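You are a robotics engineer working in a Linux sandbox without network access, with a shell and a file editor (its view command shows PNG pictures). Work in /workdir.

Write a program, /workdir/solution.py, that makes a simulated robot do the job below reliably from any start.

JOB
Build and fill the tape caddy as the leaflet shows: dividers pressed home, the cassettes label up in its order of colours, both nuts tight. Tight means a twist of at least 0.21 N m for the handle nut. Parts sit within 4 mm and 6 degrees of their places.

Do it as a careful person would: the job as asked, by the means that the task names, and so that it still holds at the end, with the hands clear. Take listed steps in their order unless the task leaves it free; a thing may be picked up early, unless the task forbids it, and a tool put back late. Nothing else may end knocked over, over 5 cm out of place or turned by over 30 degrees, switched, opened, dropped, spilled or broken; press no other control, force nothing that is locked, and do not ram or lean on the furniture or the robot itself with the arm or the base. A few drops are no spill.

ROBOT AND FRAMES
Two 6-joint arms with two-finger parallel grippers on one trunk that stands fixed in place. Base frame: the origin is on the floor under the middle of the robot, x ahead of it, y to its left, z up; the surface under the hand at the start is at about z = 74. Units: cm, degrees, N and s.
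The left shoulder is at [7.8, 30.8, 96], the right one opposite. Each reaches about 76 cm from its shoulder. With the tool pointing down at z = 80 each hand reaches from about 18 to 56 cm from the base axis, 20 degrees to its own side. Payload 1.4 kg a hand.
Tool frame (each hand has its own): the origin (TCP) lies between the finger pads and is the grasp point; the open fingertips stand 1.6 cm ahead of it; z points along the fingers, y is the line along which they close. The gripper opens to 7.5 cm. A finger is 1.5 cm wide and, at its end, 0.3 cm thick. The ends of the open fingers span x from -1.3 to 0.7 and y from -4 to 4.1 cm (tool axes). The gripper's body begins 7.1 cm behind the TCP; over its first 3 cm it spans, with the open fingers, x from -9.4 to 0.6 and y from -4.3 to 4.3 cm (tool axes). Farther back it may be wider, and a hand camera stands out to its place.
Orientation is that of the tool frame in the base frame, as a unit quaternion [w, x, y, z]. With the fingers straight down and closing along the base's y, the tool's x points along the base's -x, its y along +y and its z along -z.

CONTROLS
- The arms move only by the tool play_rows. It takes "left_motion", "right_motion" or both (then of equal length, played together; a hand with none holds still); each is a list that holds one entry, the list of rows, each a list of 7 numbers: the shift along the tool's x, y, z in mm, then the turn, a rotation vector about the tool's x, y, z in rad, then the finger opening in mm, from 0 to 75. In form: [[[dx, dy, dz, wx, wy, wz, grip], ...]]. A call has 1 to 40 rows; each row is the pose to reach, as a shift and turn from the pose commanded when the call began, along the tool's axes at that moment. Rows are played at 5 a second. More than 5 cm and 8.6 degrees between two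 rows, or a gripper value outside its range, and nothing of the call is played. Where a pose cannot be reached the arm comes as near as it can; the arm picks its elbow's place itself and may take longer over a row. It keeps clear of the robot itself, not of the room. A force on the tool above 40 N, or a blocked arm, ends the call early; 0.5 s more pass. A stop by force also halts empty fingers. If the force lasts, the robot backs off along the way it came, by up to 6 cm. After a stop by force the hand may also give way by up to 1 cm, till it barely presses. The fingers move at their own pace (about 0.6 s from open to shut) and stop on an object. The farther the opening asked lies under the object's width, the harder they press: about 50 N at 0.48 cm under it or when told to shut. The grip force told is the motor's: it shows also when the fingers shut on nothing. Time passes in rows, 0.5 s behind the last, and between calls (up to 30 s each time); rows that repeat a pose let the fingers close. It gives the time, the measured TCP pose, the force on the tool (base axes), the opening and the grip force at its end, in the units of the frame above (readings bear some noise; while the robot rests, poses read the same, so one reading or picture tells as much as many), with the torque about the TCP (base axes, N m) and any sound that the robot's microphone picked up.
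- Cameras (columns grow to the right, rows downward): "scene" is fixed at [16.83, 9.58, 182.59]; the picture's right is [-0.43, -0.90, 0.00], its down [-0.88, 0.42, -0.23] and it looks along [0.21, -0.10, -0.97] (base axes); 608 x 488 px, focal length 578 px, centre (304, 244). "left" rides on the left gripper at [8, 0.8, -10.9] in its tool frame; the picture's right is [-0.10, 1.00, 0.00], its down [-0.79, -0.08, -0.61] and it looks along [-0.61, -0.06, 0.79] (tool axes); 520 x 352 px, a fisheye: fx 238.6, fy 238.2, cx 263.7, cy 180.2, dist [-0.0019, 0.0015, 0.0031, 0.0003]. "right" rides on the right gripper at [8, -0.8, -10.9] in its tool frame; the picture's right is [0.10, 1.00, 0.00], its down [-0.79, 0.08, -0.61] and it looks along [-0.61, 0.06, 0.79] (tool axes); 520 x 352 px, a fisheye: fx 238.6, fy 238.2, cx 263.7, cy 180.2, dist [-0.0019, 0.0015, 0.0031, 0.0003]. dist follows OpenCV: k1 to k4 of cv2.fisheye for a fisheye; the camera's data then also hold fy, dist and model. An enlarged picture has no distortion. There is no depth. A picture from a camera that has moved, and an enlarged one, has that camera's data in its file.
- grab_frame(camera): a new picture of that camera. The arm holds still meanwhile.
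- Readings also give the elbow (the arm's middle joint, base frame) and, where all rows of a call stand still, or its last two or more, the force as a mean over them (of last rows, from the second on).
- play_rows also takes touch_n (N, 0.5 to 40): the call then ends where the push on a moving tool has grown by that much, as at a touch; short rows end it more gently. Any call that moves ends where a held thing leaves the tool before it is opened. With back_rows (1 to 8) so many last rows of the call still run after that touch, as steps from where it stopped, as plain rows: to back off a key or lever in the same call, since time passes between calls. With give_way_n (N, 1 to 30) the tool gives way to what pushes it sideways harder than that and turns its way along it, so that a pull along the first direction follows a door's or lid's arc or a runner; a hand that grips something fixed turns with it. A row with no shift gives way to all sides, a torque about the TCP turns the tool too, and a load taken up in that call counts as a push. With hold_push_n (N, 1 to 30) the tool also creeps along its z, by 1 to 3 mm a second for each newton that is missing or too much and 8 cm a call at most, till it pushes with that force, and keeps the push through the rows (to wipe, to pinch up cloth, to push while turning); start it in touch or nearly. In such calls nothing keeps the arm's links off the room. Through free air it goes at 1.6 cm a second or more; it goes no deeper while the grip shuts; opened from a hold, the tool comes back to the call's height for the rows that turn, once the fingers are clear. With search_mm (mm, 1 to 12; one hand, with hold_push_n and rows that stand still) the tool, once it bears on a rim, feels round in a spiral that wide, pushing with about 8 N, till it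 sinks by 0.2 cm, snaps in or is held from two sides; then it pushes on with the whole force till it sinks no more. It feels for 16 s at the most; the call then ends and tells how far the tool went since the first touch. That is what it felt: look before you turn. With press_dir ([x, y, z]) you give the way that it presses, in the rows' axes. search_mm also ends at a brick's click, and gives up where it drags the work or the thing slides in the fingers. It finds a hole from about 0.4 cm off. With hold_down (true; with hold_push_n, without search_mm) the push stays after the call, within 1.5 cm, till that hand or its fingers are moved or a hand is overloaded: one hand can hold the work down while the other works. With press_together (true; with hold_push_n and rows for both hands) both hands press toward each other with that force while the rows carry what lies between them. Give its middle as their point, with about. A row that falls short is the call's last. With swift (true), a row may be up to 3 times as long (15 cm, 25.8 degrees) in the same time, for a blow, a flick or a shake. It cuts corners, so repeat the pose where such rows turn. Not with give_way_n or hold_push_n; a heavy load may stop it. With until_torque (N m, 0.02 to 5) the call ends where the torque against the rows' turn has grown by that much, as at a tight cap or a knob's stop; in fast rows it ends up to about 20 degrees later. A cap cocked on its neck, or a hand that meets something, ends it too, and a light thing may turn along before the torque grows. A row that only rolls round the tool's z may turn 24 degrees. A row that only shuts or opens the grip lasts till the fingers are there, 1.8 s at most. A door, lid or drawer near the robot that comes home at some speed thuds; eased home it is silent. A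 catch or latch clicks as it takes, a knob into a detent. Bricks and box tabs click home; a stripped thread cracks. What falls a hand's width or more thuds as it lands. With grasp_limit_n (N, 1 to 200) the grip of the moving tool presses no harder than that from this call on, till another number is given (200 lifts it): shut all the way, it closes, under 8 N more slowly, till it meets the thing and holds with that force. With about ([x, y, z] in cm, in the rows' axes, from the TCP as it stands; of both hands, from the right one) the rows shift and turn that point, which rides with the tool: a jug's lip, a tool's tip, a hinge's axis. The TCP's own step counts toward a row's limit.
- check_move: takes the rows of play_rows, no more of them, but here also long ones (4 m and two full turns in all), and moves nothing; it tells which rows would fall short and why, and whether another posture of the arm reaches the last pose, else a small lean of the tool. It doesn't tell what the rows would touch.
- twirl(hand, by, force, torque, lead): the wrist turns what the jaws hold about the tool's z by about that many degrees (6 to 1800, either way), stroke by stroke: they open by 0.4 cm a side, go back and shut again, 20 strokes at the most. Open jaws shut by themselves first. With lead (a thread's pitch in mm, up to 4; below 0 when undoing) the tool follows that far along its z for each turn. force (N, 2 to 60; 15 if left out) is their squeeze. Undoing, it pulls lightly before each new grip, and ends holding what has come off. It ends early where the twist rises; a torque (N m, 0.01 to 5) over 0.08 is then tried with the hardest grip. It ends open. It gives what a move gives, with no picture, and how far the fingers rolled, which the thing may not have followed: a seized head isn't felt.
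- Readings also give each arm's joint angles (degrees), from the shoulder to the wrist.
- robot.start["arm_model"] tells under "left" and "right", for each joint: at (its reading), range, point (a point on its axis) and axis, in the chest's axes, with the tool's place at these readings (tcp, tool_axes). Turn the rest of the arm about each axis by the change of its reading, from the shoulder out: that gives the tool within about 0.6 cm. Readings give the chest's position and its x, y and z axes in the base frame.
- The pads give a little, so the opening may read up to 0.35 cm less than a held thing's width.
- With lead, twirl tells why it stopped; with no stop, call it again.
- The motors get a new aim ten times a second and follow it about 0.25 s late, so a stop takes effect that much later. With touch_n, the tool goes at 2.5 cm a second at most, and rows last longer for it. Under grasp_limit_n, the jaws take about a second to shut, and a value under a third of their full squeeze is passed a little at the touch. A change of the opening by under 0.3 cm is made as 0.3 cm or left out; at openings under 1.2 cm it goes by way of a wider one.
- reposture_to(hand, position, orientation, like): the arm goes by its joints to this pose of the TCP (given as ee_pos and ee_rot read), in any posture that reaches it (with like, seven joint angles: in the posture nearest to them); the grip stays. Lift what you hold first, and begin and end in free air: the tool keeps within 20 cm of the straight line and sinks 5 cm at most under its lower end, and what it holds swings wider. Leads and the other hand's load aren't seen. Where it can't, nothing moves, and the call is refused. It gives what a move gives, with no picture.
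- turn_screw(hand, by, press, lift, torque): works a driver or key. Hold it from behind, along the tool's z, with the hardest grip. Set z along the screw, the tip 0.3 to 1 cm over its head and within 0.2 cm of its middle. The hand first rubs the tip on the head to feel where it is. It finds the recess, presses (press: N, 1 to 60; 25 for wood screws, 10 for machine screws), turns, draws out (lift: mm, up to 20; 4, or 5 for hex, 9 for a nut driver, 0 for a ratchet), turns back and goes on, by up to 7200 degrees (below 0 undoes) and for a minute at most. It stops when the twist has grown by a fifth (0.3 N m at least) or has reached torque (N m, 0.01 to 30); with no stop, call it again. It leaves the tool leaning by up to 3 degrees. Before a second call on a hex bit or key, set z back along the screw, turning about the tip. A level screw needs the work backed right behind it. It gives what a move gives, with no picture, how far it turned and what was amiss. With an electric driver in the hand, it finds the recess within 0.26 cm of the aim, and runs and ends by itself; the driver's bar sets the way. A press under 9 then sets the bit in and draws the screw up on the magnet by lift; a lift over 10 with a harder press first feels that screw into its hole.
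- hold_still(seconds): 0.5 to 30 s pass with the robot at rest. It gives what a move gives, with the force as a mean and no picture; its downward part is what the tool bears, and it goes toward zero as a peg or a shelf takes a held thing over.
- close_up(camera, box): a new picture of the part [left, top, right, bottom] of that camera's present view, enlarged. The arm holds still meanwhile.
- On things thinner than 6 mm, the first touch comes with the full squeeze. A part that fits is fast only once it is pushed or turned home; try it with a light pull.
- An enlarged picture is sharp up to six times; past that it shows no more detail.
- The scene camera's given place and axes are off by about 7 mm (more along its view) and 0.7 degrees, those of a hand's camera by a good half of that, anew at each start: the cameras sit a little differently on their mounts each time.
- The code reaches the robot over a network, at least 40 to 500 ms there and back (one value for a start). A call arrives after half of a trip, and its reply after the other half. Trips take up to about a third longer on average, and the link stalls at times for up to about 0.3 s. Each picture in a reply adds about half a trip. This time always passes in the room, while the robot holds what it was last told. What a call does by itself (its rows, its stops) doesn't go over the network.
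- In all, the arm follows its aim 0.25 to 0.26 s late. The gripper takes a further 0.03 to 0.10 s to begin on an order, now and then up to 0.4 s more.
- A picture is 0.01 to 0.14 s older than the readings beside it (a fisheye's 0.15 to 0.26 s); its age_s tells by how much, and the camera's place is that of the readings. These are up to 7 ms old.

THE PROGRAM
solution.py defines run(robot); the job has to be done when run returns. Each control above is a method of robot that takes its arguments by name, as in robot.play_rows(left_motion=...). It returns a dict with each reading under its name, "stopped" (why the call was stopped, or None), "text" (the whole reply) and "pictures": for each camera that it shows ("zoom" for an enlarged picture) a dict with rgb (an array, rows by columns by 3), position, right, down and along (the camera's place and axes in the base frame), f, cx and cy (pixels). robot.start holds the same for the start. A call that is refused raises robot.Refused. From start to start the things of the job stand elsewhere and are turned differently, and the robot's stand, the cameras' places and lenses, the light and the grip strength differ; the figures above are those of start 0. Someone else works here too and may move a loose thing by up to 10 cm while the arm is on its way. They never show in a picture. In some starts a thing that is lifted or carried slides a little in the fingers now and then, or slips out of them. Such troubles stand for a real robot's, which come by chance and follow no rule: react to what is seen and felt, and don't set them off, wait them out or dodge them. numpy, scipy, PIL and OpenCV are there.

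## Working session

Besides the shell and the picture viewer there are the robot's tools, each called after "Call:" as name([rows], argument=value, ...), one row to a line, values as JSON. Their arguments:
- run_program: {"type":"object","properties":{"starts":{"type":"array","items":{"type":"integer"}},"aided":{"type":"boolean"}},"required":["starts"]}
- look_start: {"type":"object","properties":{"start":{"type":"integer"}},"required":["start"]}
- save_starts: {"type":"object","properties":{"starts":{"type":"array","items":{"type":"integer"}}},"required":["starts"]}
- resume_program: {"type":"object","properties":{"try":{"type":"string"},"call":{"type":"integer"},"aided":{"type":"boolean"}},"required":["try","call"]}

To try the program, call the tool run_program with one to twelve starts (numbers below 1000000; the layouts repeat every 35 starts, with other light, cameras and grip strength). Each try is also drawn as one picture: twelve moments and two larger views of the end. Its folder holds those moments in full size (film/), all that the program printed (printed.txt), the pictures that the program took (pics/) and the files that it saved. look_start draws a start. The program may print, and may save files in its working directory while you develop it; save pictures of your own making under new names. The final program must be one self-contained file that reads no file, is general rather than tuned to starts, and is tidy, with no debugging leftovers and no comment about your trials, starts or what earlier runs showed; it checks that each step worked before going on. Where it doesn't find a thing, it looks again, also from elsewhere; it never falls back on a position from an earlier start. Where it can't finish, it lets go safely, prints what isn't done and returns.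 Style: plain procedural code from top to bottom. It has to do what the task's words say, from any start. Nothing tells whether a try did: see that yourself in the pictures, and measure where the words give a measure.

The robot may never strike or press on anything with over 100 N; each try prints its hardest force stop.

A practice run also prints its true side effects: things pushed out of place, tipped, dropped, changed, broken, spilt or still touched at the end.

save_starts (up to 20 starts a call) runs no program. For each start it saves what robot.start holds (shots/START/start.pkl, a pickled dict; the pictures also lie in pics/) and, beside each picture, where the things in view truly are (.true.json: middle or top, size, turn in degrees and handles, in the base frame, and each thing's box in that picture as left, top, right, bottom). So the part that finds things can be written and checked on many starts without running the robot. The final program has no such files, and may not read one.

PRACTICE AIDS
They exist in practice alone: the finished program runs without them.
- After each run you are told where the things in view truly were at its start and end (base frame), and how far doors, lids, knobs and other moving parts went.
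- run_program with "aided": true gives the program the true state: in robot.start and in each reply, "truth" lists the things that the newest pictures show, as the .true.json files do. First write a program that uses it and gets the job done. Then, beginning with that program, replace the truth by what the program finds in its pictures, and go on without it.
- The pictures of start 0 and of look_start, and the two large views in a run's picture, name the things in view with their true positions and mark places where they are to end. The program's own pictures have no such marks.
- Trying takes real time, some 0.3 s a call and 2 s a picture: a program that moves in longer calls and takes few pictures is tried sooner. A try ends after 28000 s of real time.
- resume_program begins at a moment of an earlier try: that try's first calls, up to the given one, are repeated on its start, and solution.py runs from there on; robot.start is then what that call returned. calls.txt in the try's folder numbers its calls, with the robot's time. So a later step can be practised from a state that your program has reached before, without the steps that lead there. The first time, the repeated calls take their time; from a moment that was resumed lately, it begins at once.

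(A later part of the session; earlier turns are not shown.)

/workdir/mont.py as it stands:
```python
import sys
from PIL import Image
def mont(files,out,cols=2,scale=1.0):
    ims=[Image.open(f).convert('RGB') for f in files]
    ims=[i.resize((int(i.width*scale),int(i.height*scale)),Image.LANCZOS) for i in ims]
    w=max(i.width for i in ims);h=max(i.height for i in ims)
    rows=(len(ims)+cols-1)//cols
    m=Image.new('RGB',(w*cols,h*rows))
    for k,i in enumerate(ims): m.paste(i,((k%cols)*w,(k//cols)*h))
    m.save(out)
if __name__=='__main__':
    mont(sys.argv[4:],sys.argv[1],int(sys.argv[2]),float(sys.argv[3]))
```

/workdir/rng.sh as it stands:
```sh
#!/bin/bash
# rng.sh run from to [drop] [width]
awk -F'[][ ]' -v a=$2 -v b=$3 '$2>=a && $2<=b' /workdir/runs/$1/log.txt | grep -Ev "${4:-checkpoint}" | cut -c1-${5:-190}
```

```bash
cd /workdir && ls src; for f in src/exp2[0-9].py src/exp1[6-9].py; do echo "== $f"; head -c 700 $f; echo; done 2>/dev/null | cut -c1-200 | head -150
```

```text
act.py
cam.py
coll.py
devcal.py
devcal_fn.py
devjob.py
devmove.py
devrun.py
devtruth.py
drag.py
exp0.py
exp1.py
exp10.py
exp11.py
exp12.py
exp13.py
exp14.py
exp15.py
exp16.py
exp17.py
exp18.py
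exp2.py
exp3.py
exp4.py
exp5.py
exp6.py
exp7.py
exp8.py
exp9.py
find.py
fit.py
goal.py
job.py
kin.py
look.py
move.py
parts.py
plan.py
screw.py
shapes.py
state.py
survey.py
track.py
== src/exp2[0-9].py

== src/exp16.py

RESUME='/workdir/runs/036_start37/state1179.pkl'
_rest=rest_of_job
def rest_of_job():
    for n in ('green','red','blue'):
        log('RESULT',n,inspect(n,THING[n]['seat'],'left'))
    _rest()

== src/exp17.py

RESUME='/workdir/runs/036_start41/state0337.pkl'
_rest=rest_of_job
def rest_of_job():
    ROOM['order']=ROOM['order']
    log('FOUND',search(['divider 4']))
    done=[n for n in DIVIDERS if PARENT.get(n)=='base']
    do_step([n for n in DIVIDERS if n not in done][:0]+['divider 4','divider 3'],[x for x in SEATS_AT['divider'] if not any(abs(VALUE[n][0,3]-x)<1 for n in done)])

== src/exp18.py

RESUME='/workdir/runs/039_start81/state0206.pkl'
_ds=do_step
def do_step(names,seats):
    return _ds(names[:5],seats) or ['stop']
```

```bash
cd /workdir && for r in $(ls runs | grep -E "^0(39|40|41)"); do grep -H "held thing left" runs/$r/log.txt | cut -c6-50 | while read l; do n=$(echo $l | sed 's/.*\[\([0-9]*\) .*/\1/'); echo -n "$r $n: "; awk -v n=$n '{c=substr($1,2)+0; if (c>=n && c<n+60 && ($4=="LOST" || $4=="marks" || $4=="confirm")) printf "%s ", $1 " " $4 " " $5 " " $6 " " $7 " " $8 " " $9 " " $10 " " $11 ";"}' runs/$r/log.txt | cut -c1-230; echo; done; done
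```

```text
039_start73 413: [416 LOST divider 2     ; [420 marks divider 2 [0.66 0.32]   ; [422 confirm divider 2 True    ; 

039_start73 1147: [1149 LOST handle      ; [1154 marks handle [1. 0.92 0.9 0.88 0.79] ; [1156 confirm handle True     ; 

039_start75 1802: [1804 LOST bottle      ; [1808 marks bottle [0.19 0.25 0.2 0.79 0.51] ; [1810 confirm bottle True     ; 

040_start107 457: [460 LOST divider 2     ; [464 marks divider 2 [1. 0.92 0.9 0.88 0.86]; [466 confirm divider 2 True    ; 

040_start107 765: [767 LOST upright 1     ; [771 marks upright 1 [0.25 0.25 0.2 0.11 0.1; [772 marks upright 1 [0.26 0.2 0.13 0.22 0.13]; [773 marks upright 1 [0.32 0.1 0.27 0.1 0.17]; [778 marks upright 1 [0.48 0.45 0.22 0.24 0.24]; [779 marks upr

040_start81 1386: [1388 LOST green      ; [1392 marks green [0.43 0.47 0.72 0.5 0.68] ; [1394 confirm green True     ; 

040_start81 1840: [1844 LOST handle      ; [1848 marks handle [0.86 0.81 0.44 0.76 0.61] ; [1851 confirm handle True     ; 

040_start84 374: [376 LOST divider 1     ; [380 marks divider 1 [0.88 0.79 0.77 0.75 0.21]; [382 confirm divider 1 True    ; [386 LOST upright 2     ; [390 marks upright 2 [0.97 0.19 0.28 0.22 0.82]; [392 confirm upright 2 True    ; 

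040_start84 1137: [1139 LOST orange      ; [1145 marks orange []     ; [1155 marks orange [0.37 0.36 0.3 0.26 0.16] ; [1156 marks orange [0.48 0.4 0.22 0.38 0.34] ; [1157 marks orange [0.44 0.4 0.09 0.28 0.22] ; [1158 marks orange [0.44 0.36 0.28 0

040_start84 1482: [1484 LOST nut 1     ; [1488 marks nut 1 [0.86 0.61 0.43 0.59 0.37; [1491 confirm nut 1 True    ; 

040_start84 1976: [1978 LOST bottle      ; [1982 marks bottle [0.75 0.64 0.65 0.63 0.09] ; [1984 confirm bottle True     ; 

040_start85 237: [240 LOST divider 5     ; [244 marks divider 5 [0.35 0.36 0.34 0.31 0.28]; [245 marks divider 5 [0.91 0.35 0.34 0.31 0.68]; [247 confirm divider 5 True    ; 

040_start85 604: [607 LOST upright 1     ; [611 marks upright 1 [1. 0.41 0.41 0.43 0.86]; [613 confirm upright 1 True    ; 

040_start88 272: [274 LOST divider 4     ; [278 marks divider 4 [0.94 0.85 0.84 0.88 0.79]; [280 confirm divider 4 True    ; 

040_start88 419: [421 LOST divider 2     ; [425 marks divider 2 [0.98 0.92 0.9 0.88 0.86]; [427 confirm divider 2 True    ; 

040_start88 1857: [1859 LOST bottle      ; [1863 marks bottle [0.61 0.6 0.55 0.49 0.45] ; [1865 confirm bottle True     ; 

041_start108 460: [462 LOST divider 2     ; [466 marks divider 2 [1. 0.92 0.9 0.88 0.86]; [469 confirm divider 2 True    ; 

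041_start108 1401: [1403 LOST nut 1     ; [1407 marks nut 1 [0.36 0.93 0.85 0.83 0.44; [1409 confirm nut 1 True    ; 

041_start109 308: [310 LOST divider 1     ; [314 marks divider 1 [0.98 0.9 0.88 0.57 0.25]; [317 confirm divider 1 True    ; 

041_start109 1488: [1490 LOST nut 1     ; [1494 marks nut 1 [0.82 0.38 0.4 0.76 0.74; [1498 confirm nut 1 True    ; 

041_start111 611: [614 LOST upright 1     ; [619 marks upright 1 [0.17 0.17 0.08 0.06] ; [622 marks upright 1 [0.41 0.25 0.32 0.3 0.88]; [624 confirm upright 1 True    ; 

041_start114 256: [258 LOST divider 1     ; [275 marks divider 1 [0.91 0.44 0.38 0.56 0.79]; [278 confirm divider 1 True    ; 

041_start116 407: [410 LOST divider 2     ; [414 marks divider 2 [0.9 0.82 0.8 0.78 0.77]; [416 confirm divider 2 True    ; 

041_start116 1535: [1537 LOST nut 2     ; [1541 marks nut 2 [0.62 0.77 0.39 0.36 0.3; [1543 confirm nut 2 True    ; [1555 LOST nut 2     ; [1559 marks nut 2 [0.81 0.61 0.7 0.67 0.64; [1562 confirm nut 2 True    ; 

041_start118 166: [168 LOST divider 3     ; [172 marks divider 3 [1. 0.57 0.83 0.65 0.74]; [174 confirm divider 3 True    ; 

041_start118 226: [229 LOST divider 3     ; [238 marks divider 3 []    ; [241 marks divider 3 []    ; [242 marks divider 3 []    ; [243 marks divider 3 []    ; [244 marks divider 3 []    ; [250 marks divider 3 [0.2 0.09 0.09]  ; [251 marks divider 

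041_start119 313: [316 LOST divider 6     ; [324 marks divider 6 [0.6 0.78]   ; [326 confirm divider 6 False    ; [329 marks divider 6 [0.55 0.44 0.42 0.28 0.29]; [335 marks divider 6 [0.57 0.79 0.63 0.46 0.53]; [337 confirm divider 6 False    ; [3
```

```bash
cd /workdir && ./rng.sh 041_start118 226 275 "track scene" 200 | head -50; ./rng.sh 041_start119 313 372 "track scene" 200 | head -60
```

```text
[226 349s 40] play_rows ODD {'stopped': 'stopped in row 4 (right hand): the held thing left the tool; the commanded pose is now the measured one'}
[229 353s 40] LOST divider 3
[229 353s 40] SETBACK fit
[232 358s 40] guesses divider []
[232 358s 41] guesses divider []
[234 365s 41] guesses divider []
[234 365s 42] guesses divider []
[235 365s 42] guesses divider []
[235 365s 42] guesses divider []
[237 371s 43] guesses divider [(0.9, 0.16, [47.2, 1.4, 78.7], 6.0)]
[237 371s 43] guesses divider []
[238 371s 44] guesses divider []
[238 371s 44] marks divider 3 []
[240 376s 45] guesses divider [(5.3, 0.3, [34.5, 4.7, 75.9], 0.03), (4.8, 0.34, [35.3, 5.7, 77.6], 6.0), (4.6, 0.26, [34.5, 7.9, 75.9], 0.03), (4.6, 0.36, [35.3, 3.5, 77.9], 6.0)]
[240 376s 45] guesses divider []
[241 376s 45] guesses divider []
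[241 376s 45] marks divider 3 []
[242 376s 45] guesses divider []
[242 376s 45] marks divider 3 []
[243 376s 46] guesses divider []
[243 376s 46] marks divider 3 []
[244 376s 46] guesses divider []
[244 376s 46] marks divider 3 []
[247 388s 47] guesses divider []
[247 388s 47] guesses divider []
[249 393s 49] guesses divider [(11.8, 0.59, [27.5, -6.0, 75.8], 6.0), (11.8, 0.58, [27.7, -5.8, 76.0], 6.0), (10.7, 0.57, [27.6, -5.1, 75.9], 0.03), (10.4, 0.55, [27.6, -1.5, 75.9], 0.03)]
[249 393s 49] guesses divider [(10.5, 0.56, [27.5, -2.3, 75.9], 0.03), (10.2, 0.55, [27.5, 1.7, 75.9], 0.03), (8.7, 0.41, [27.4, 37.3, 77.0], 0.03), (8.6, 0.41, [27.4, 38.0, 77.0], 0.03)]
[250 393s 50] guesses divider [(12.5, 0.65, [27.5, -8.8, 75.9], 0.03), (12.3, 0.63, [28.0, -6.9, 76.6], 6.0), (9.7, 0.54, [27.9, -9.8, 77.0], 0.03)]
[250 393s 50] marks divider 3 [0.2  0.09 0.09]
[251 393s 50] guesses divider [(13.4, 0.69, [27.6, -8.2, 75.9], 0.03), (12.8, 0.64, [27.6, -4.8, 76.1], 6.0), (10.1, 0.57, [27.9, -8.9, 77.0], 0.03)]
[251 393s 50] marks divider 3 [0.24 0.04 0.12]
[252 393s 51] guesses divider [(12.7, 0.63, [27.4, -0.7, 75.8], 6.0), (11.0, 0.57, [27.5, -3.4, 75.9], 0.03), (8.5, 0.49, [27.9, -4.7, 77.0], 0.03)]
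[252 393s 51] marks divider 3 [0.09 0.19 0.12]
[253 393s 52] guesses divider [(12.7, 0.63, [27.4, 5.7, 75.8], 6.0), (7.4, 0.46, [27.8, 3.6, 77.0], 0.03)]
[253 393s 52] marks divider 3 [0.3  0.23]
[255 403s 53] guesses divider [(5.6, 0.51, [34.0, -6.9, 75.9], 0.03), (5.4, 0.66, [34.0, -6.3, 77.6], 6.0), (5.4, 0.49, [34.0, -4.0, 75.9], 0.03), (5.3, 0.66, [33.7, -6.8, 79.2], 6.0)]
[255 403s 54] guesses divider [(5.9, 0.52, [34.0, -5.9, 75.9], 0.03), (5.8, 0.52, [34.0, -5.3, 75.9], 0.03), (4.4, 0.39, [34.1, -0.7, 75.9], 0.03), (4.0, 0.42, [33.7, -7.5, 77.0], 0.03)]
[256 403s 54] guesses divider []
[256 403s 54] marks divider 3 []
[257 403s 54] guesses divider []
[257 403s 54] marks divider 3 []
[258 403s 54] guesses divider []
[258 403s 54] marks divider 3 []
[259 403s 54] guesses divider []
[259 403s 54] marks divider 3 []
[261 410s 55] guesses divider []
[261 410s 55] guesses divider [(8.2, 0.42, [28.2, 37.9, 77.0], 0.03), (8.2, 0.41, [27.8, 38.9, 77.0], 0.03), (7.6, 0.4, [27.8, 35.7, 77.0], 0.03), (6.4, 0.35, [27.9, 31.9, 77.0], 0.03)]
[262 410s 56] guesses divider [(11.8, 0.58, [27.8, 38.6, 76.3], 6.0), (11.7, 0.58, [27.7, 37.8, 76.3], 6.0), (11.4, 0.55, [27.9, 40.0, 76.6], 6.0), (10.7, 0.53, [27.4, 35.7, 75.9], 0.03)]
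[262 410s 56] marks divider 3 [ 0.14  0.16 -0.02 -0.    0.18]
[263 410s 57] guesses divider [(11.7, 0.57, [27.8, 38.5, 76.4], 6.0), (11.7, 0.58, [27.7, 34.9, 76.1], 6.0), (11.4, 0.56, [27.8, 37.1, 76.3], 6.0), (11.4, 0.55, [28.0, 37.6, 76.8], 6.0)]
[313 492s 61] play_rows ODD {'stopped': 'stopped in row 5 (right hand): the held thing left the tool; the commanded pose is now the measured one'}
[316 496s 61] LOST divider 6
[316 496s 61] SETBACK fit
[319 499s 61] guesses divider []
[319 499s 61] guesses divider []
[322 510s 62] guesses divider []
[322 510s 62] guesses divider []
[323 510s 63] guesses divider [(6.4, 1.63, [47.7, -8.3, 78.2], 2.0), (5.6, 1.43, [47.7, -8.3, 79.0], 2.0), (4.3, 0.42, [48.2, -8.4, 75.9], 0.03), (3.3, 0.4, [47.7, -8.3, 77.0], 0.03)]
[323 510s 63] guesses divider [(4.3, 0.41, [48.2, -8.4, 75.9], 0.03), (3.3, 0.4, [47.8, -8.4, 77.0], 0.03)]
[324 510s 63] guesses divider [(3.8, 0.97, [47.7, -8.3, 78.2], 2.0), (3.8, 0.97, [47.7, -8.3, 79.0], 2.0)]
[324 510s 63] marks divider 6 [0.6  0.78]
[324 510s 63] holes divider 6 1 0.964 [1.46 1.  ] False True None
[326 518s 64] track right divider 6 share 0.169 65 surprise 13.3 [-0.12 -0.13 -0.76 -0.12  0.09 -0.04] 
[326 518s 64] confirm divider 6 False
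[328 522s 64] guesses divider [(2.3, 0.3, [47.7, -8.3, 78.2], 2.0), (2.1, 0.27, [47.2, -9.2, 78.9], 6.0)]
[328 522s 65] guesses divider []
[329 522s 65] guesses divider [(3.3, 0.44, [47.7, -8.3, 78.2], 2.0), (3.2, 0.29, [47.7, -9.0, 78.3], 6.0), (3.2, 0.34, [47.7, -9.2, 78.4], 6.0), (3.2, 0.28, [47.8, -9.2, 78.1], 6.0)]
[329 522s 65] marks divider 6 [0.55 0.44 0.42 0.28 0.29]
[331 527s 66] guesses divider []
[331 527s 66] guesses divider []
[334 541s 67] guesses divider [(6.5, 1.66, [47.7, -8.3, 78.2], 2.0), (5.8, 1.48, [47.7, -8.3, 79.0], 2.0), (4.4, 0.42, [48.2, -8.4, 75.9], 0.03), (3.8, 0.42, [47.8, -8.5, 78.4], 6.0)]
[334 541s 68] guesses divider [(15.5, 0.77, [64.8, -74.0, 75.9], 0.03), (15.2, 0.76, [62.9, -74.1, 75.9], 0.03)]
[335 541s 68] guesses divider [(4.0, 1.03, [47.7, -8.3, 79.0], 2.0), (4.0, 1.02, [47.7, -8.3, 78.2], 2.0), (3.0, 0.36, [48.0, -8.5, 78.7], 6.0), (3.0, 0.33, [48.0, -8.4, 78.6], 6.0)]
[335 541s 68] marks divider 6 [0.57 0.79 0.63 0.46 0.53]
[335 541s 68] holes divider 6 1 0.966 [1.47 0.99] False True None
[337 548s 68] track right divider 6 share 0.222 54 surprise 0.335 [-0.    0.   -0.12  0.19 -0.02 -0.03] 
[337 548s 68] confirm divider 6 False
[339 552s 69] guesses divider [(1.4, 0.16, [67.3, -14.1, 77.6], 6.0)]
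[339 552s 69] guesses divider []
[340 552s 70] guesses divider []
[340 552s 70] marks divider 6 []
[342 557s 70] guesses divider []
[342 557s 70] guesses divider []
[344 561s 71] guesses divider [(8.2, 0.55, [72.9, -18.0, 77.6], 6.0)]
[344 561s 71] guesses divider [(8.4, 0.36, [18.6, 13.5, 77.0], 0.03), (8.4, 0.36, [18.6, 7.6, 77.0], 0.03)]
[345 561s 72] guesses divider [(8.0, 0.56, [74.5, -17.6, 77.0], 6.0), (7.8, 0.56, [75.0, -17.5, 76.8], 6.0)]
[345 561s 72] marks divider 6 [0.46 0.43]
[346 561s 72] guesses divider [(11.1, 0.55, [19.7, 9.5, 77.3], 6.0), (10.8, 0.51, [19.0, 12.8, 77.0], 6.0), (10.7, 0.57, [18.9, 16.6, 76.3], 6.0), (10.6, 0.5, [18.9, 17.4, 76.9], 6.0)]
[346 561s 73] marks divider 6 [ 0.14  0.2   0.02  0.04 -0.04]
[347 561s 73] guesses divider [(11.8, 0.56, [19.5, 4.9, 77.0], 6.0), (11.4, 0.56, [19.6, 10.2, 77.2], 6.0), (11.4, 0.6, [18.8, 7.2, 76.1], 6.0), (11.2, 0.58, [18.7, 9.4, 76.0], 6.0)]
[347 561s 73] marks divider 6 [0.1  0.12 0.14 0.08 0.06]
[349 568s 74] guesses divider [(7.3, 0.5, [71.5, -17.8, 77.3], 6.0), (7.2, 0.52, [71.7, -17.9, 77.5], 6.0), (7.0, 0.48, [71.4, -17.9, 77.6], 6.0), (6.1, 0.51, [68.8, -18.1, 77.4], 6.0)]
[349 568s 74] guesses divider []
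[350 568s 75] guesses divider []
[350 568s 75] marks divider 6 []
[351 568s 75] guesses divider [(7.7, 0.6, [73.6, -17.7, 77.1], 6.0), (7.1, 0.54, [73.5, -17.6, 77.0], 6.0)]
[351 568s 75] marks divider 6 [0.32 0.3 ]
[353 573s 76] guesses divider []
[353 573s 76] guesses divider []
[355 576s 76] guesses divider []
[355 576s 77] guesses divider []
[357 580s 77] guesses divider []
[357 580s 77] guesses divider []
[359 583s 77] guesses divider []
[359 583s 77] guesses divider []
[361 586s 78] guesses divider []
[361 586s 78] guesses divider [(11.5, 0.52, [32.2, 63.0, 75.9], 0.03), (11.5, 0.52, [33.5, 63.0, 75.9], 0.03), (11.3, 0.51, [27.4, 62.9, 75.9], 0.03), (10.8, 0.5, [40.0, 63.1, 75.9], 0.03)]
[362 586s 78] guesses divider [(11.4, 0.52, [27.3, 62.8, 75.9], 0.03), (6.8, 0.33, [31.9, 63.3, 77.0], 0.03)]
[362 586s 79] marks divider 6 [0.19 0.1 ]
[363 586s 79] guesses divider [(12.0, 0.6, [29.9, 63.7, 75.2], 6.0), (12.0, 0.6, [27.6, 63.8, 75.0], 6.0), (11.9, 0.54, [30.5, 62.9, 75.9], 0.03), (11.8, 0.6, [31.3, 63.4, 75.5], 6.0)]
```

```bash
cd /workdir && R=runs/041_start118; S=runs/041_start119; ls $R/o02[2-4]*.jpg $S/o03[1-3]*.jpg | xargs -n1 basename | tr '\n' ' '; python mont.py v/m.jpg 3 1.0 $R/o0232.jpg $R/o0234.jpg $R/o0238.jpg $S/o0319.jpg $S/o0326.jpg $S/o0329.jpg;  grep -E "confirm|DONE|FAILED|FITTED" $R/log.txt | head -12 | cut -c1-100;  grep -E "confirm|DONE|FAILED|FITTED" $S/log.txt | head -18 | cut -c1-100
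```

```text
o0221.jpg o0222.jpg o0223.jpg o0230.jpg o0232.jpg o0234.jpg o0235.jpg o0238.jpg o0244.jpg o0247.jpg o0310.jpg o0311.jpg o0312.jpg o0317.jpg o0319.jpg o0322.jpg o0324.jpg o0326.jpg o0329.jpg o0331.jpg o0335.jpg o0337.jpg [121 202s 24] FITTED divider 6 1 [ 0.09  0.07  0.05  0.04 -0.02 -0.02]
[121 202s 24] DONE divider 6
[174 276s 34] confirm divider 3 True
[268 421s 59] confirm divider 3 False
[316 498s 87] confirm divider 3 True
[413 642s 97] FITTED divider 3 1 [-0.03 -0.02 -0.03  0.02 -0.01  0.  ]
[413 642s 97] DONE divider 3
[488 756s 104] FITTED divider 2 1 [ 0.04 -0.03  0.08 -0.04  0.    0.01]
[488 756s 104] DONE divider 2
[555 857s 110] FITTED divider 5 1 [-0.02  0.01  0.03 -0.03  0.   -0.02]
[555 857s 110] DONE divider 5
[625 954s 117] FITTED divider 1 1 [-0.01 -0.02 -0.01 -0.   -0.    0.  ]
[164 269s 42] FITTED divider 2 1 [ 0.    0.01 -0.18  0.01  0.    0.  ]
[164 269s 42] DONE divider 2
[239 379s 49] FITTED divider 4 1 [-0.02 -0.03 -0.01 -0.03 -0.   -0.01]
[239 379s 49] DONE divider 4
[326 518s 64] confirm divider 6 False
[337 548s 68] confirm divider 6 False
[384 625s 91] confirm divider 6 False
[392 637s 95] confirm divider 6 False
[399 655s 97] confirm divider 6 True
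[435 702s 100] FITTED divider 6 1 [ 0.04  0.   -0.19 -0.01 -0.   -0.  ]
[435 702s 100] DONE divider 6
[506 803s 106] FITTED divider 1 1 [-0.05 -0.04  0.05 -0.05  0.   -0.02]
[506 803s 106] DONE divider 1
[586 923s 115] FITTED divider 3 1 [-0.02 -0.09  0.13  0.01  0.   -0.  ]
[586 923s 115] DONE divider 3
[656 1026s 121] FITTED divider 5 1 [-0.02 -0.01  0.    0.01 -0.01 -0.  ]
[656 1026s 121] DONE divider 5
[706 1097s 131] FITTED upright 1 0 [0.01 0.02 0.14 0.07 0.06 0.02]
```

View /workdir/v/m.jpg

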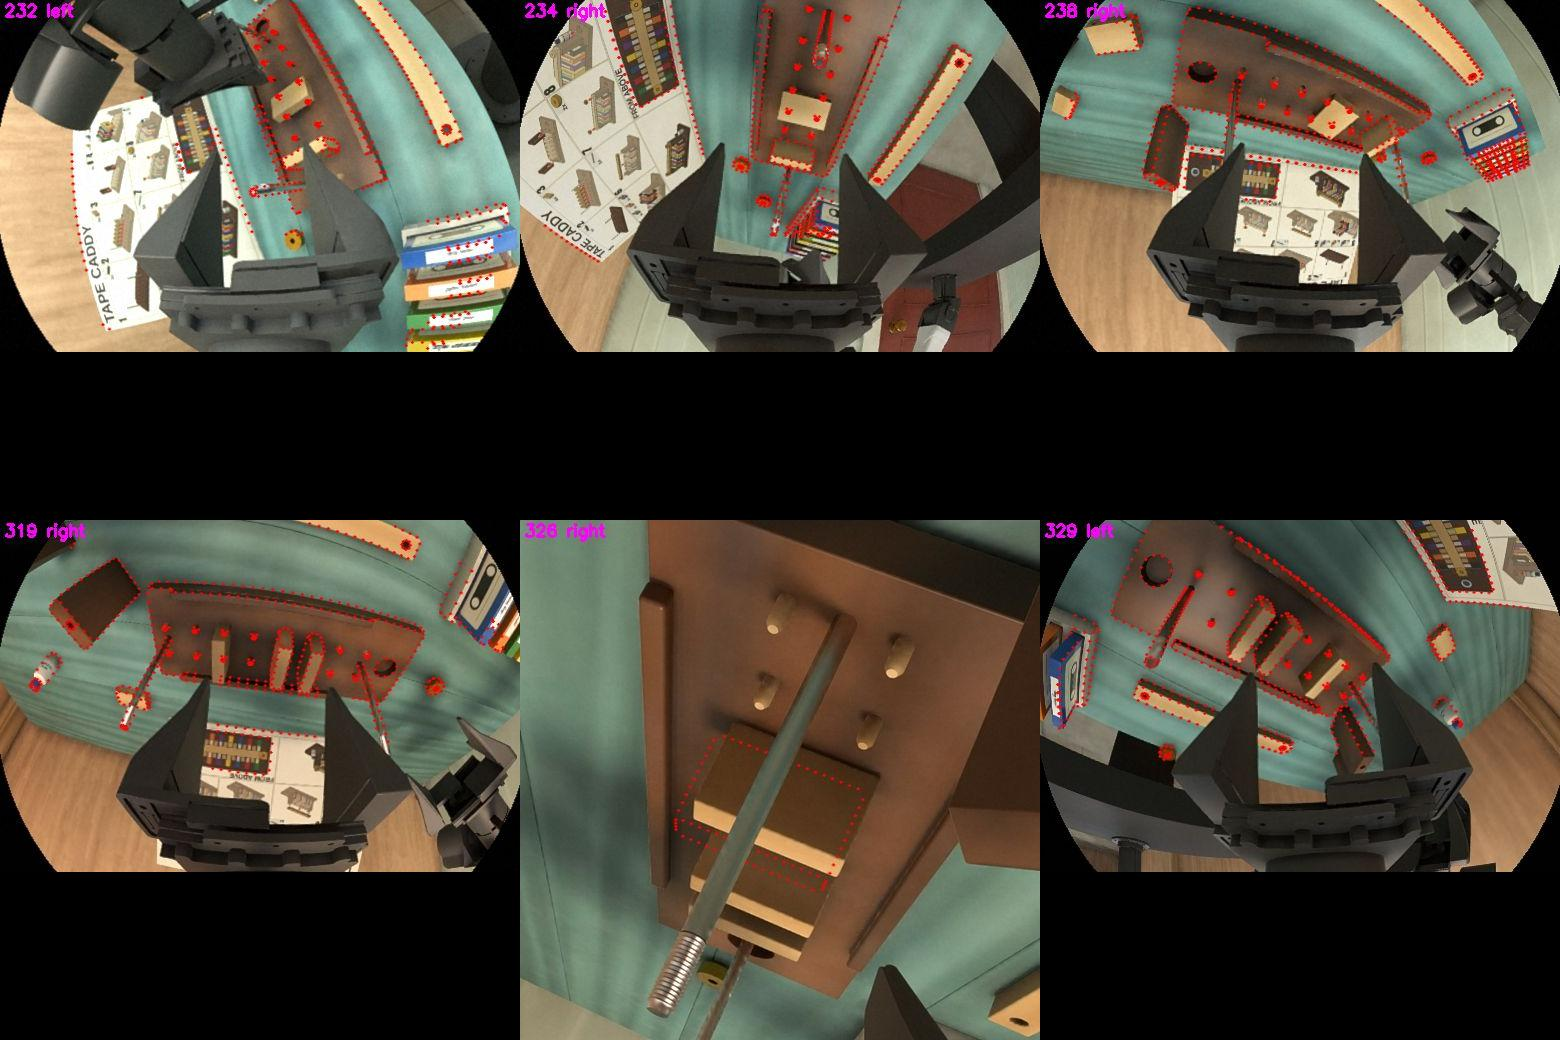

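```bash
cd /workdir && cat src/track.py; sed -n 1,200p src/parts.py | head -120
```

```text
# ---------------------------------------------------------------- matching a model's edges to a picture

# The brown wood looks darker where it meets other things, which shade it.
EDGE_PAINT = dict(PAINT, brown=(108, 73, 55))


def expected_colour(solids, index, normal, directions, upward):
    """Log colours of what rays meet; rays that meet no solid and point down meet the table."""
    paints = np.array([EDGE_PAINT.get(s["paint"], (np.nan,) * 3) for _, s in solids] + [PAINT["table"]], float)[index]
    paints[(index < 0) & (directions @ upward > -0.2)] = np.nan
    shade = np.where(index < 0, 1.0, np.clip(normal @ upward, -0.3, 1))[:, None]
    return np.log(paints * (np.array([0.52, 0.58, 0.6]) * (1 - shade) + shade) + 8)


def edge_samples(pic, T, shape, others, step=14.0):
    """The visible edge points of a body at T in the camera's frame, with the colour step to expect at each."""
    own = spread_out(shape, T)
    P, tangent, edge = [np.zeros((0, 3))], [np.zeros((0, 3))], [np.zeros(0, int)]
    for Ts, s in own:
        if s["edges"]:
            for p, t in outline(s, inv(Ts)[:3, 3], step * np.linalg.norm(Ts[:3, 3]) / pic["f"]):
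                P.append(apply(Ts, p))
                tangent.append(t @ Ts[:3, :3].T)
                edge.append(np.full(len(p), len(edge)))
    P, tangent, edge = np.vstack(P), np.vstack(tangent), np.concatenate(edge)
    uv = project(pic, P)
    along = unit(project(pic, P + 0.01 * tangent) - uv)
    keep = (P[:, 2] > 2) & in_view(pic, uv, 3)
    P, uv, along, edge = P[keep], uv[keep], along[keep], edge[keep]
    across = along[:, ::-1] * [1, -1]
    solids, n, dist = own + others, len(P), np.linalg.norm(P, axis=1)
    side = across * (1.2 + 0.04 * pic["f"] / dist)[:, None]
    directions = rays(pic, np.vstack([uv + side, uv - side, uv]))
    depth, index, normal = cast(np.zeros(3), directions, solids)
    robot = np.array([s["paint"] == "robot" for _, s in solids] + [False])[index] & (depth < np.tile(dist, 3) + 1.5)
    colour = expected_colour(solids, index, normal, directions, pic["up"])
    mine = (index >= 0) & (index < len(own))
    a, b = slice(0, n), slice(n, 2 * n)
    keep = (depth[2 * n:] > dist - 0.3 - 2 * dist / pic["f"]) & (mine[a] | mine[b]) & ~robot[a] & ~robot[b]
    change = colour[a] - colour[b]
    change += 1.5 * (change - change.mean(1, keepdims=True))
    size = np.linalg.norm(change, axis=1)
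    keep &= ~((size < 0.05) & (np.sum(normal[a] * normal[b], 1) > 0.9))
    known = size > 0.25
    change = np.where(known[:, None], change / (size[:, None] + 1e-9), 0.0)
    return dict(X=apply(inv(T), P[keep]), across=across[keep], change=change[keep], known=known[keep],
                edge=edge[keep], dist=dist[keep])


def pixel_rates(pic, T, X):
    """Pixels of body points and how they move with the body's six degrees of freedom."""
    uv = project(pic, apply(T, X))
    return uv, np.stack([(project(pic, apply(moved(T, d), X)) - uv) / 1e-4 for d in np.eye(6) * 1e-4], -1)


def step_strength(step, m):
    """How strongly relative colour steps (samples, places, rgb) look like the expected ones."""
    step = 2.5 * step - 0.5 * (step[..., :1] + step[..., 1:2] + step[..., 2:])
    signed = np.einsum("nkc,nc->nk", step, m["change"].astype(np.float32))
    return np.where(m["known"][:, None], signed, 0.7 * np.sqrt(np.einsum("nkc,nkc->nk", step, step)))


def coarse_match(pic, T, cov, sample):
    """Search the poses that cov allows for the one whose edges fit best, from blurred to sharp."""
    root, rng = np.linalg.cholesky(cov + 1e-12 * np.eye(6)), np.random.default_rng(0)
    T0, centre, width = T, np.zeros(6), 1.15 * np.eye(6)
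    for _ in range(9):
        T = moved(T0, root @ centre)
        m = sample(T, 22.0)
        if len(m["X"]) < 4:
            return T
        some = rng.permutation(len(m["X"]))[:130]
        m = {k: v[some] for k, v in m.items()}
        uv, J = pixel_rates(pic, T, m["X"])
        draws = rng.standard_normal((600, 6)) @ width.T
        draws[0] = 0
        slide = (J @ root).astype(np.float32) @ draws.T.astype(np.float32)
        scatter = np.median(np.linalg.norm(slide[:, :, :60], axis=1))
        if scatter < 2.2:
            return T
        sigma = 2.0 ** np.clip(np.round(np.log2(scatter / 4)), 0, 3)
        at, side = uv[:, None] + slide.transpose(0, 2, 1), 1.3 * sigma * m["across"][:, None]
        a, b = pick_pixels(smooth(pic, sigma), at + side), pick_pixels(smooth(pic, sigma), at - side)
        score = 60 * np.tanh(step_strength(2 * (a - b) / (a + b + 16), m) / 0.45).mean(0)
        best = draws[np.argsort(0.5 * np.sum((centre + draws) ** 2, 1) - score)[:14]]
        lead = 0.6 * best[0] + 0.4 * best[:4].mean(0)
        centre = centre + lead
        width = np.linalg.cholesky(0.55 * (best - lead).T @ (best - lead) / len(best) + 0.15 * width @ width.T)
    return moved(T0, root @ centre)


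def edge_offsets(pic, T, m, reach):
    """How far across each edge sample the picture's edge lies, and how much it is to be trusted."""
    uv, J = pixel_rates(pic, T, m["X"])
    t = np.arange(-reach - 1.5, reach + 1.6, 0.5)
    along = m["across"][:, ::-1] * [-1, 1]
    at = uv[:, None] + t[:, None] * m["across"][:, None]
    profile = sum(pick_pixels(smooth(pic, 0.8), at + k * along[:, None]) for k in (-1.5, 0, 1.5)) / 3
    strength = step_strength((profile[:, 4:] - profile[:, :-4]) / (profile.mean(1, keepdims=True) + 12), m)
    t, left, mid, right = t[3:-3], strength[:, :-2], strength[:, 1:-1], strength[:, 2:]
    peak = (mid >= left) & (mid > right) & (mid > 0.035)
    k = np.argmax(np.where(peak, np.sqrt(np.abs(mid)) * np.exp(-0.5 * (t / (0.7 * reach)) ** 2), 0), 1)
    i = np.arange(len(uv))
    bend = left[i, k] - 2 * mid[i, k] + right[i, k] - 1e-9
    found = t[k] + 0.25 * np.clip((left[i, k] - right[i, k]) / bend, -1, 1)
    trust = np.where(peak[i, k], np.clip(mid[i, k] / 0.15, 0, 1), 0.0)
    return found, trust, np.einsum("nc,ncd->nd", m["across"], J)


def match(pic, T0, cov, sample):
    """Fit a body's pose in the camera's frame. Gives the pose, its covariance, the share of edges found and
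    their number. sample(T, step) gives the body's edge points."""
    T = coarse_match(pic, T0, cov, sample)
    prior = np.linalg.inv(cov + 1e-12 * np.eye(6))
    for reach in (7.0, 4.5, 3.0):
        m = sample(T, 12.0)
        if len(m["X"]) < 4:
            return T0, cov, 0.0, 0
        found, trust, J = edge_offsets(pic, T, m, reach)
        noise = np.hypot(0.35, 0.015 * pic["f"] / m["dist"])
        weight = trust / np.maximum(np.bincount(m["edge"])[m["edge"]] / 3, 1) / noise ** 2
        d = np.zeros(6)
        for scale in (0.5, 0.35, 0.25, 0.2, 0.2):
            w = weight / (1 + ((found - J @ d) / np.maximum(scale * reach, 1.3 * noise)) ** 2) ** 2
            info = prior + J.T @ (J * w[:, None])
            d = np.linalg.solve(info, J.T @ (w * found) - prior @ offset(T0, T))
        T = moved(T, d)
    return T, np.linalg.inv(info), np.mean((np.abs(found - J @ d) < 0.6 + 1.8 * noise) & (trust > 0.3)), len(found)


# ---------------------------------------------------------------- the parts and the robot as solids

PLATE, RAIL, MIDDLE, PITCH, ROD, ROD_TOP, DOWEL, RECESS = 2.0, 0.9, -2.4, 3.35, 12.025, 15.4, 1.9, 13.7
RODS = [MIDDLE - ROD, MIDDLE + ROD]
COLOURS = ("green", "red", "blue", "yellow", "purple", "orange", "black")
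SIZE = dict(divider=(1.4, 6.0, 3.8), upright=(2.0, 5.6, 10.5), cassette=(1.7, 10.9, 6.9), handle=(27.0, 2.6, 1.6),
            nut=(2.9, 2.9, 1.5), bottle=(3.0, 3.0, 7.4), rack=(23.7, 12.4, 2.4), leaflet=(0.2, 41.7, 29.8),
            base=(33.2, 13.2, PLATE))
FIXTURES, ROUND = ("base", "rack", "leaflet"), ("nut", "bottle")
RACK_SLOTS = [np.array([3.3 * (k - 3), 0, 2.85]) for k in range(7)]
PANEL = np.array([-0.11, -10.0, -10.3])


def base_shape():
    shape = [box([0, 0, PLATE / 2], SIZE["base"], "brown", 0.02), hole([RECESS, 0, PLATE], 1.62)]
    shape += [box([MIDDLE, s * 6.1, PLATE + RAIL / 2], [22.0, 1.0, RAIL], "brown", 0.2) for s in (-1, 1)]
    shape += [cone([x, 0, PLATE], 0.38, ROD_TOP - PLATE - 0.1, "steel", edges="sides") for x in RODS]
    shape += [cone([x, 0, ROD_TOP - 0.1], (0.38, 0.3), 0.1, "steel", edges="top") for x in RODS]
    for x in RODS + [MIDDLE + PITCH * (k - 2.5) for k in range(6)]:
        for y in (-DOWEL, DOWEL):
            shape += [cone([x, y, PLATE], 0.3, 0.9, "pale", edges="sides"),
                      cone([x, y, PLATE + 0.9], (0.3, 0.18), 0.2, "pale", edges="top")]
    return shape


def part_shape(kind, colour=None):
    """A part's solids about its middle; the base has its origin on the table."""
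    if kind == "base":
        return base_shape()
    if kind == "divider":
        return [box([0, 0, 0], SIZE[kind], "pale", 0.08)]
    if kind == "upright":
        return [box([0, 0, 0], SIZE[kind], "brown", 0.05), hole([0, 0, 5.25], 0.47), hole([0, 0, -5.25], 0.47)]
    if kind == "handle":
        return [box([0, 0, 0], SIZE[kind], "pale", 0.08)] + [
            hole([x, 0, z], 0.49) for x in (-ROD, ROD) for z in (-0.8, 0.8)]
    if kind == "cassette":
        return [box([0, 0, 0], SIZE[kind], colour, 0.1), box([0, 0, 3.45], [1.14, 6.25, 0.02], "white"),
                box([0, 0, 0.3], [1.72, 9.0, 4.4], "sticker", edges=False)]
    if kind == "nut":
        return [cone([0, 0, -0.25], 1.48, 1.0, "brass"), cone([0, 0, -0.75], 0.9, 0.5, "brass", edges="sides foot"),
                hole([0, 0, 0.75], 0.43), hole([0, 0, -0.75], 0.43)]
    if kind == "bottle":
        return [cone([0, 0, -3.7], 1.51, 5.25, "white", edges="sides foot"),
                cone([0, 0, 1.55], (1.51, 0.9), 0.75, "white", edges=""), cone([0, 0, 2.33], 0.88, 1.37, "cap")]
    if kind == "leaflet":
        return [box([0, 0, 0], SIZE[kind], "paper"), box(PANEL, [0.02, 17.2, 6.85], "panel")]
    return [box([0, 0, 0], SIZE[kind], "tray", 0.05)] + [
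        dict(s, T=shift(slot) @ s["T"]) for slot in RACK_SLOTS for s in part_shape("cassette", "mixed")]


def part_blocks(kind):
    """The boxes (pose, half sizes) that stand for a part when paths are checked."""
    if kind == "leaflet":
        return [(shift([1.5, 0, 0]), np.array([2.2, 21.8, 15.8]))]
    if kind != "base":
        return [(np.eye(4), np.array(SIZE[kind]) / 2)]
    boxes = [([0, 0, 1.0], [16.6, 6.6, 1.0])]
    for s in (-1, 1):
        boxes += [([MIDDLE, s * 6.1, 2.45], [11.0, 0.5, 0.45]), ([MIDDLE, s * DOWEL, 2.55], [ROD + 0.3, 0.3, 0.55]),
                  ([MIDDLE + s * ROD, 0, ROD_TOP / 2], [0.45, 0.45, ROD_TOP / 2])]
    return [(shift(centre), np.array(half)) for centre, half in boxes]


@lru_cache(None)
def part_balls(kind):
    """Points on a part's edges and faces, as balls with no radius."""
    half = np.array(SIZE[kind]) / 2
    grid = np.stack(np.meshgrid(*[np.linspace(-h, h, int(h / 0.55) + 2) for h in half]), -1).reshape(-1, 3)
    grid = grid[np.sum(np.isclose(np.abs(grid), half), 1) >= 2]
    if kind in ("nut", "bottle"):
        grid[:, :2] = unit(grid[:, :2]) * half[0]
    return np.column_stack([grid, np.zeros(len(grid))])


def kind_of(name):
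    return "cassette" if name in COLOURS else name.split()[0]


def add_thing(name, T, cov, parent=None):
    THING[name] = dict(kind=kind_of(name), shape=part_shape(kind_of(name), name), blocks=part_blocks(kind_of(name)))
    set_block(name, T, cov, parent)


FINGER = [(1.6, -0.6, 0.3), (0.9, -1.2, 0.45), (0.2, -1.85, 0.55), (-0.5, -2.4, 0.65), (-1.2, -3.0, 0.78),
          (-2.4, -4.1, 1.3), (-3.6, -5.5, 1.85), (-4.4, -7.2, 2.2), (-4.9, -9.4, 2.5), (-6.7, -9.4, 2.5)]


@lru_cache(64)
def hand_shape(gap, grow=0.15):
    solids = []
    for s in (-1, 1):
        for part in (FINGER[:5], FINGER[4:7], FINGER[6:]):
            solids.append(hull([(x, s * (gap / 2 + t), z) for z, back, thick in part
                                for x in (back, 0.65) for t in (0, thick)], grow))
    solids.append(hull([(x, y, z) for x in (-9.5, 1.0) for y in (-6.3, 6.3) for z in (-6.0, -8.6)], grow))
    solids.append(hull([(x, y, z) for x in (-7.5, -1.3) for y in (-3.2, 3.2) for z in (-8.6, -20)], grow))
    return solids


@lru_cache(64)
def hand_balls(hand, gap):
    """The gripper as balls (x, y, z, radius) in the tool frame, with more margin far from the fingertips."""
    balls = []
    for z, back, thick in FINGER:
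        for x in np.linspace(back, 0.6, int((0.6 - back) / 1.2) + 2):
            balls += [(x, s * (gap / 2 + t), z, np.clip(-0.05 * (z + 1), 0, 0.25)) for s in (-1, 1) for t in (0, thick)]
    balls += [(x, y, -7.7, 1.35) for x in np.linspace(-8.5, -0.3, 6) for y in np.linspace(-3.4, 3.4, 5)]
    balls += [(-4.4, 0, z, 3.4) for z in (-10.3, -12.3, -14.3)] + [(-8.2, 0, -9.6, 2.0)]
    side = 0.85 if hand == "left" else -0.85
    balls += [(x, side, -12.1, 1.0) for x in np.linspace(-1, 7, 7)] + [(8.6, side, -11.8, 1.75)]
    return np.array(balls)


def arm_balls(hand, q):
    """The wrist, forearm and upper arm as balls, for joint readings of any leading shape."""
    a = ARM[hand]
    q = q + VALUE[hand + " zero"]
```

```bash
cd /workdir && ls runs/041_start118/pics | wc -l; ls runs/041_start118/pics | grep png | tr '\n' ' ' | cut -c1-1500; echo; grep -cE "grab_frame|close_up" runs/041_start118/calls.txt; sed -n 226,245p runs/041_start118/calls.txt | cut -c1-150; cat runs/041_start118/pics/$(ls runs/041_start118/pics | grep json | head -1) | head -c 600
```

```text
1294
000_left.png 000_right.png 000_scene.png 004_scene.png 005_zoom.png 006_zoom.png 007_zoom.png 008_zoom.png 009_zoom.png 011_zoom.png 012_zoom.png 013_zoom.png 014_zoom.png 015_zoom.png 017_zoom.png 018_zoom.png 019_zoom.png 020_zoom.png 021_zoom.png 023_zoom.png 024_zoom.png 025_zoom.png 026_zoom.png 029_left.png 032_left.png 035_left.png 039_left.png 041_left.png 044_right.png 047_right.png 053_right.png 055_right.png 058_right.png 059_zoom.png 060_zoom.png 061_zoom.png 064_zoom.png 069_zoom.png 070_left.png 072_zoom.png 078_zoom.png 083_zoom.png 086_zoom.png 088_zoom.png 1000_zoom.png 100_zoom.png 1013_left.png 1014_zoom.png 1015_zoom.png 1017_zoom.png 1018_zoom.png 101_zoom.png 1020_zoom.png 1025_zoom.png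 1028_zoom.png 1032_zoom.png 1034_zoom.png 1035_left.png 1036_zoom.png 1038_left.png 1039_zoom.png 1040_zoom.png 1041_zoom.png 1044_right.png 1045_zoom.png 1055_left.png 1056_zoom.png 1057_zoom.png 1058_zoom.png 1060_right.png 1061_zoom.png 106_zoom.png 1075_left.png 1076_zoom.png 1077_zoom.png 1079_zoom.png 107_zoom.png 1080_left.png 1082_zoom.png 1086_zoom.png 1089_zoom.png 1094_zoom.png 1096_zoom.png 1097_left.png 1098_zoom.png 1100_left.png 1101_zoom.png 1102_zoom.png 1103_zoom.png 1108_zoom.png 1109_left.png 110_zoom.png 1110_zoom.png 1111_zoom.png 1112_zoom.png 1114_right.png 1115_zoom.png 1126_left.png 1127_zoom.png 1128_zoom.png 1129_zoom.png 1137_zoom.png 1138_left.png 1139_zoom.png 1140_zoom.png 1141_zoom.png 1143_right.png 1144_zoom.png 114_zoom.png 1159_left.pn

644
226 349.1 s play_rows
227 350.1 s reposture_to
228 351.2 s reposture_to
229 353.1 s play_rows
230 353.3 s close_up
231 357.7 s play_rows
232 358.0 s grab_frame
233 365.1 s play_rows
234 365.3 s grab_frame
235 366.5 s grab_frame
236 371.2 s play_rows
237 371.5 s grab_frame
238 372.5 s close_up
239 375.8 s play_rows
240 376.0 s grab_frame
241 377.5 s close_up
242 377.9 s close_up
243 378.2 s close_up
244 378.9 s close_up
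245 383.3 s play_rows
{"position": [20.5, 42.8, 109.45], "right": [0.0937, 0.9956, 0.0066], "down": [0.7907, -0.0785, 0.6072], "along": [0.605, -0.0516, -0.7946], "f": 238.6, "cx": 263.7, "cy": 180.2, "fy": 238.2, "dist": [-0.0019, 0.0015, 0.0031, 0.0003], "model": "fisheye", "age_s": 0.217}
```

```bash
cd /workdir && cat src/cam.py | head -70; cat src/state.py | grep -n "^def " ; ls -d runs/03[0-9]* | sed 's/_.*//' | uniq -c; for r in 030 033 035 036 037 038; do d=$(ls -d runs/${r}_* | head -1); echo $d $(ls $d/pics 2>/dev/null | wc -l) $(ls $d/*.pkl 2>/dev/null | wc -l); done
```

```text
# ---------------------------------------------------------------- cameras

def camera_pose(pic):
    u, _, vt = np.linalg.svd(np.column_stack([pic["right"], pic["down"], pic["along"]]))
    return pose(u @ vt, pic["position"])


def project(pic, P):
    """Pixels of points given in the camera's frame."""
    centre = np.array([pic["cx"], pic["cy"]]) - 0.5
    if "dist" not in pic:
        return centre + pic["f"] * P[..., :2] / np.maximum(P[..., 2:], 1e-3)
    r = np.hypot(P[..., 0], P[..., 1]) + 1e-9
    a = np.arctan2(r, P[..., 2])
    k = pic["dist"]
    s = a * (1 + a ** 2 * (k[0] + a ** 2 * (k[1] + a ** 2 * (k[2] + a ** 2 * k[3])))) / r
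    return centre + P[..., :2] * s[..., None] * [pic["f"], pic["fy"]]


def rays(pic, uv):
    """Unit directions, in the camera's frame, of pixels."""
    x, y = (uv[..., 0] + 0.5 - pic["cx"]) / pic["f"], (uv[..., 1] + 0.5 - pic["cy"]) / pic.get("fy", pic["f"])
    if "dist" not in pic:
        return unit(np.stack([x, y, np.ones_like(x)], -1))
    r = np.hypot(x, y) + 1e-9
    a, k = r, pic["dist"]
    for _ in range(4):
        a = r / (1 + a ** 2 * (k[0] + a ** 2 * (k[1] + a ** 2 * (k[2] + a ** 2 * k[3]))))
    return np.stack([np.sin(a) * x / r, np.sin(a) * y / r, np.cos(a)], -1)


def in_view(pic, uv, border):
    h, w = pic["rgb"].shape[:2]
    ok = (uv[..., 0] > border) & (uv[..., 0] < w - 1 - border) & (uv[..., 1] > border) & (uv[..., 1] < h - 1 - border)
    if "dist" in pic:
        ok &= np.hypot(uv[..., 0] - pic["cx"], uv[..., 1] - pic["cy"]) < 250 - border
    return ok


def smooth(pic, sigma):
    key = "blur %.1f" % sigma
    if key not in pic:
        pic[key] = cv2.GaussianBlur(pic["rgb"].astype(np.float32), (0, 0), sigma)
    return pic[key]


def pick_pixels(image, uv):
    """The image's values at pixel places of any leading shape."""
    flat = np.asarray(uv, np.float32).reshape(-1, 2)
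    grid = np.pad(flat, ((0, 512 - len(flat) % 512), (0, 0))).reshape(-1, 512, 2)
    values = cv2.remap(image, grid, None, cv2.INTER_LINEAR, borderMode=cv2.BORDER_REPLICATE)
    return values.reshape((-1,) + image.shape[2:])[:len(flat)].reshape(uv.shape[:-1] + image.shape[2:])
9:def variances(cm, degrees):
13:def set_block(name, value, cov, parent=None):
24:def loosen(name, cov):
28:def level_cov(T, cm, degrees, lean=0.03):
37:def start_filter(start):
53:def note_joints(hand, q):
64:def foot_error(hand):
68:def joint_error(hand, q):
72:def frame(name):
90:def where(name):
96:def relative(a, b):
103:def update_filter(H, before, change, after):
113:def solve(hand, T):
118:def solve_exactly(hand, T):
123:def turn_block(name, F):
131:def tie(name, to, noise):
140:def attach(name, parent):
150:def observe(a, b, T, noise):
      1 runs/030
      6 runs/031
      6 runs/034
      5 runs/035
     12 runs/036
      1 runs/037
      1 runs/038
     12 runs/039
runs/030_start2 174 4
0 0
runs/035_start35 1112 22
runs/036_start37 1312 23
runs/037_start37 610 11
runs/038_start41 120 3ls: cannot access 'runs/033_*': No such file or directory
```

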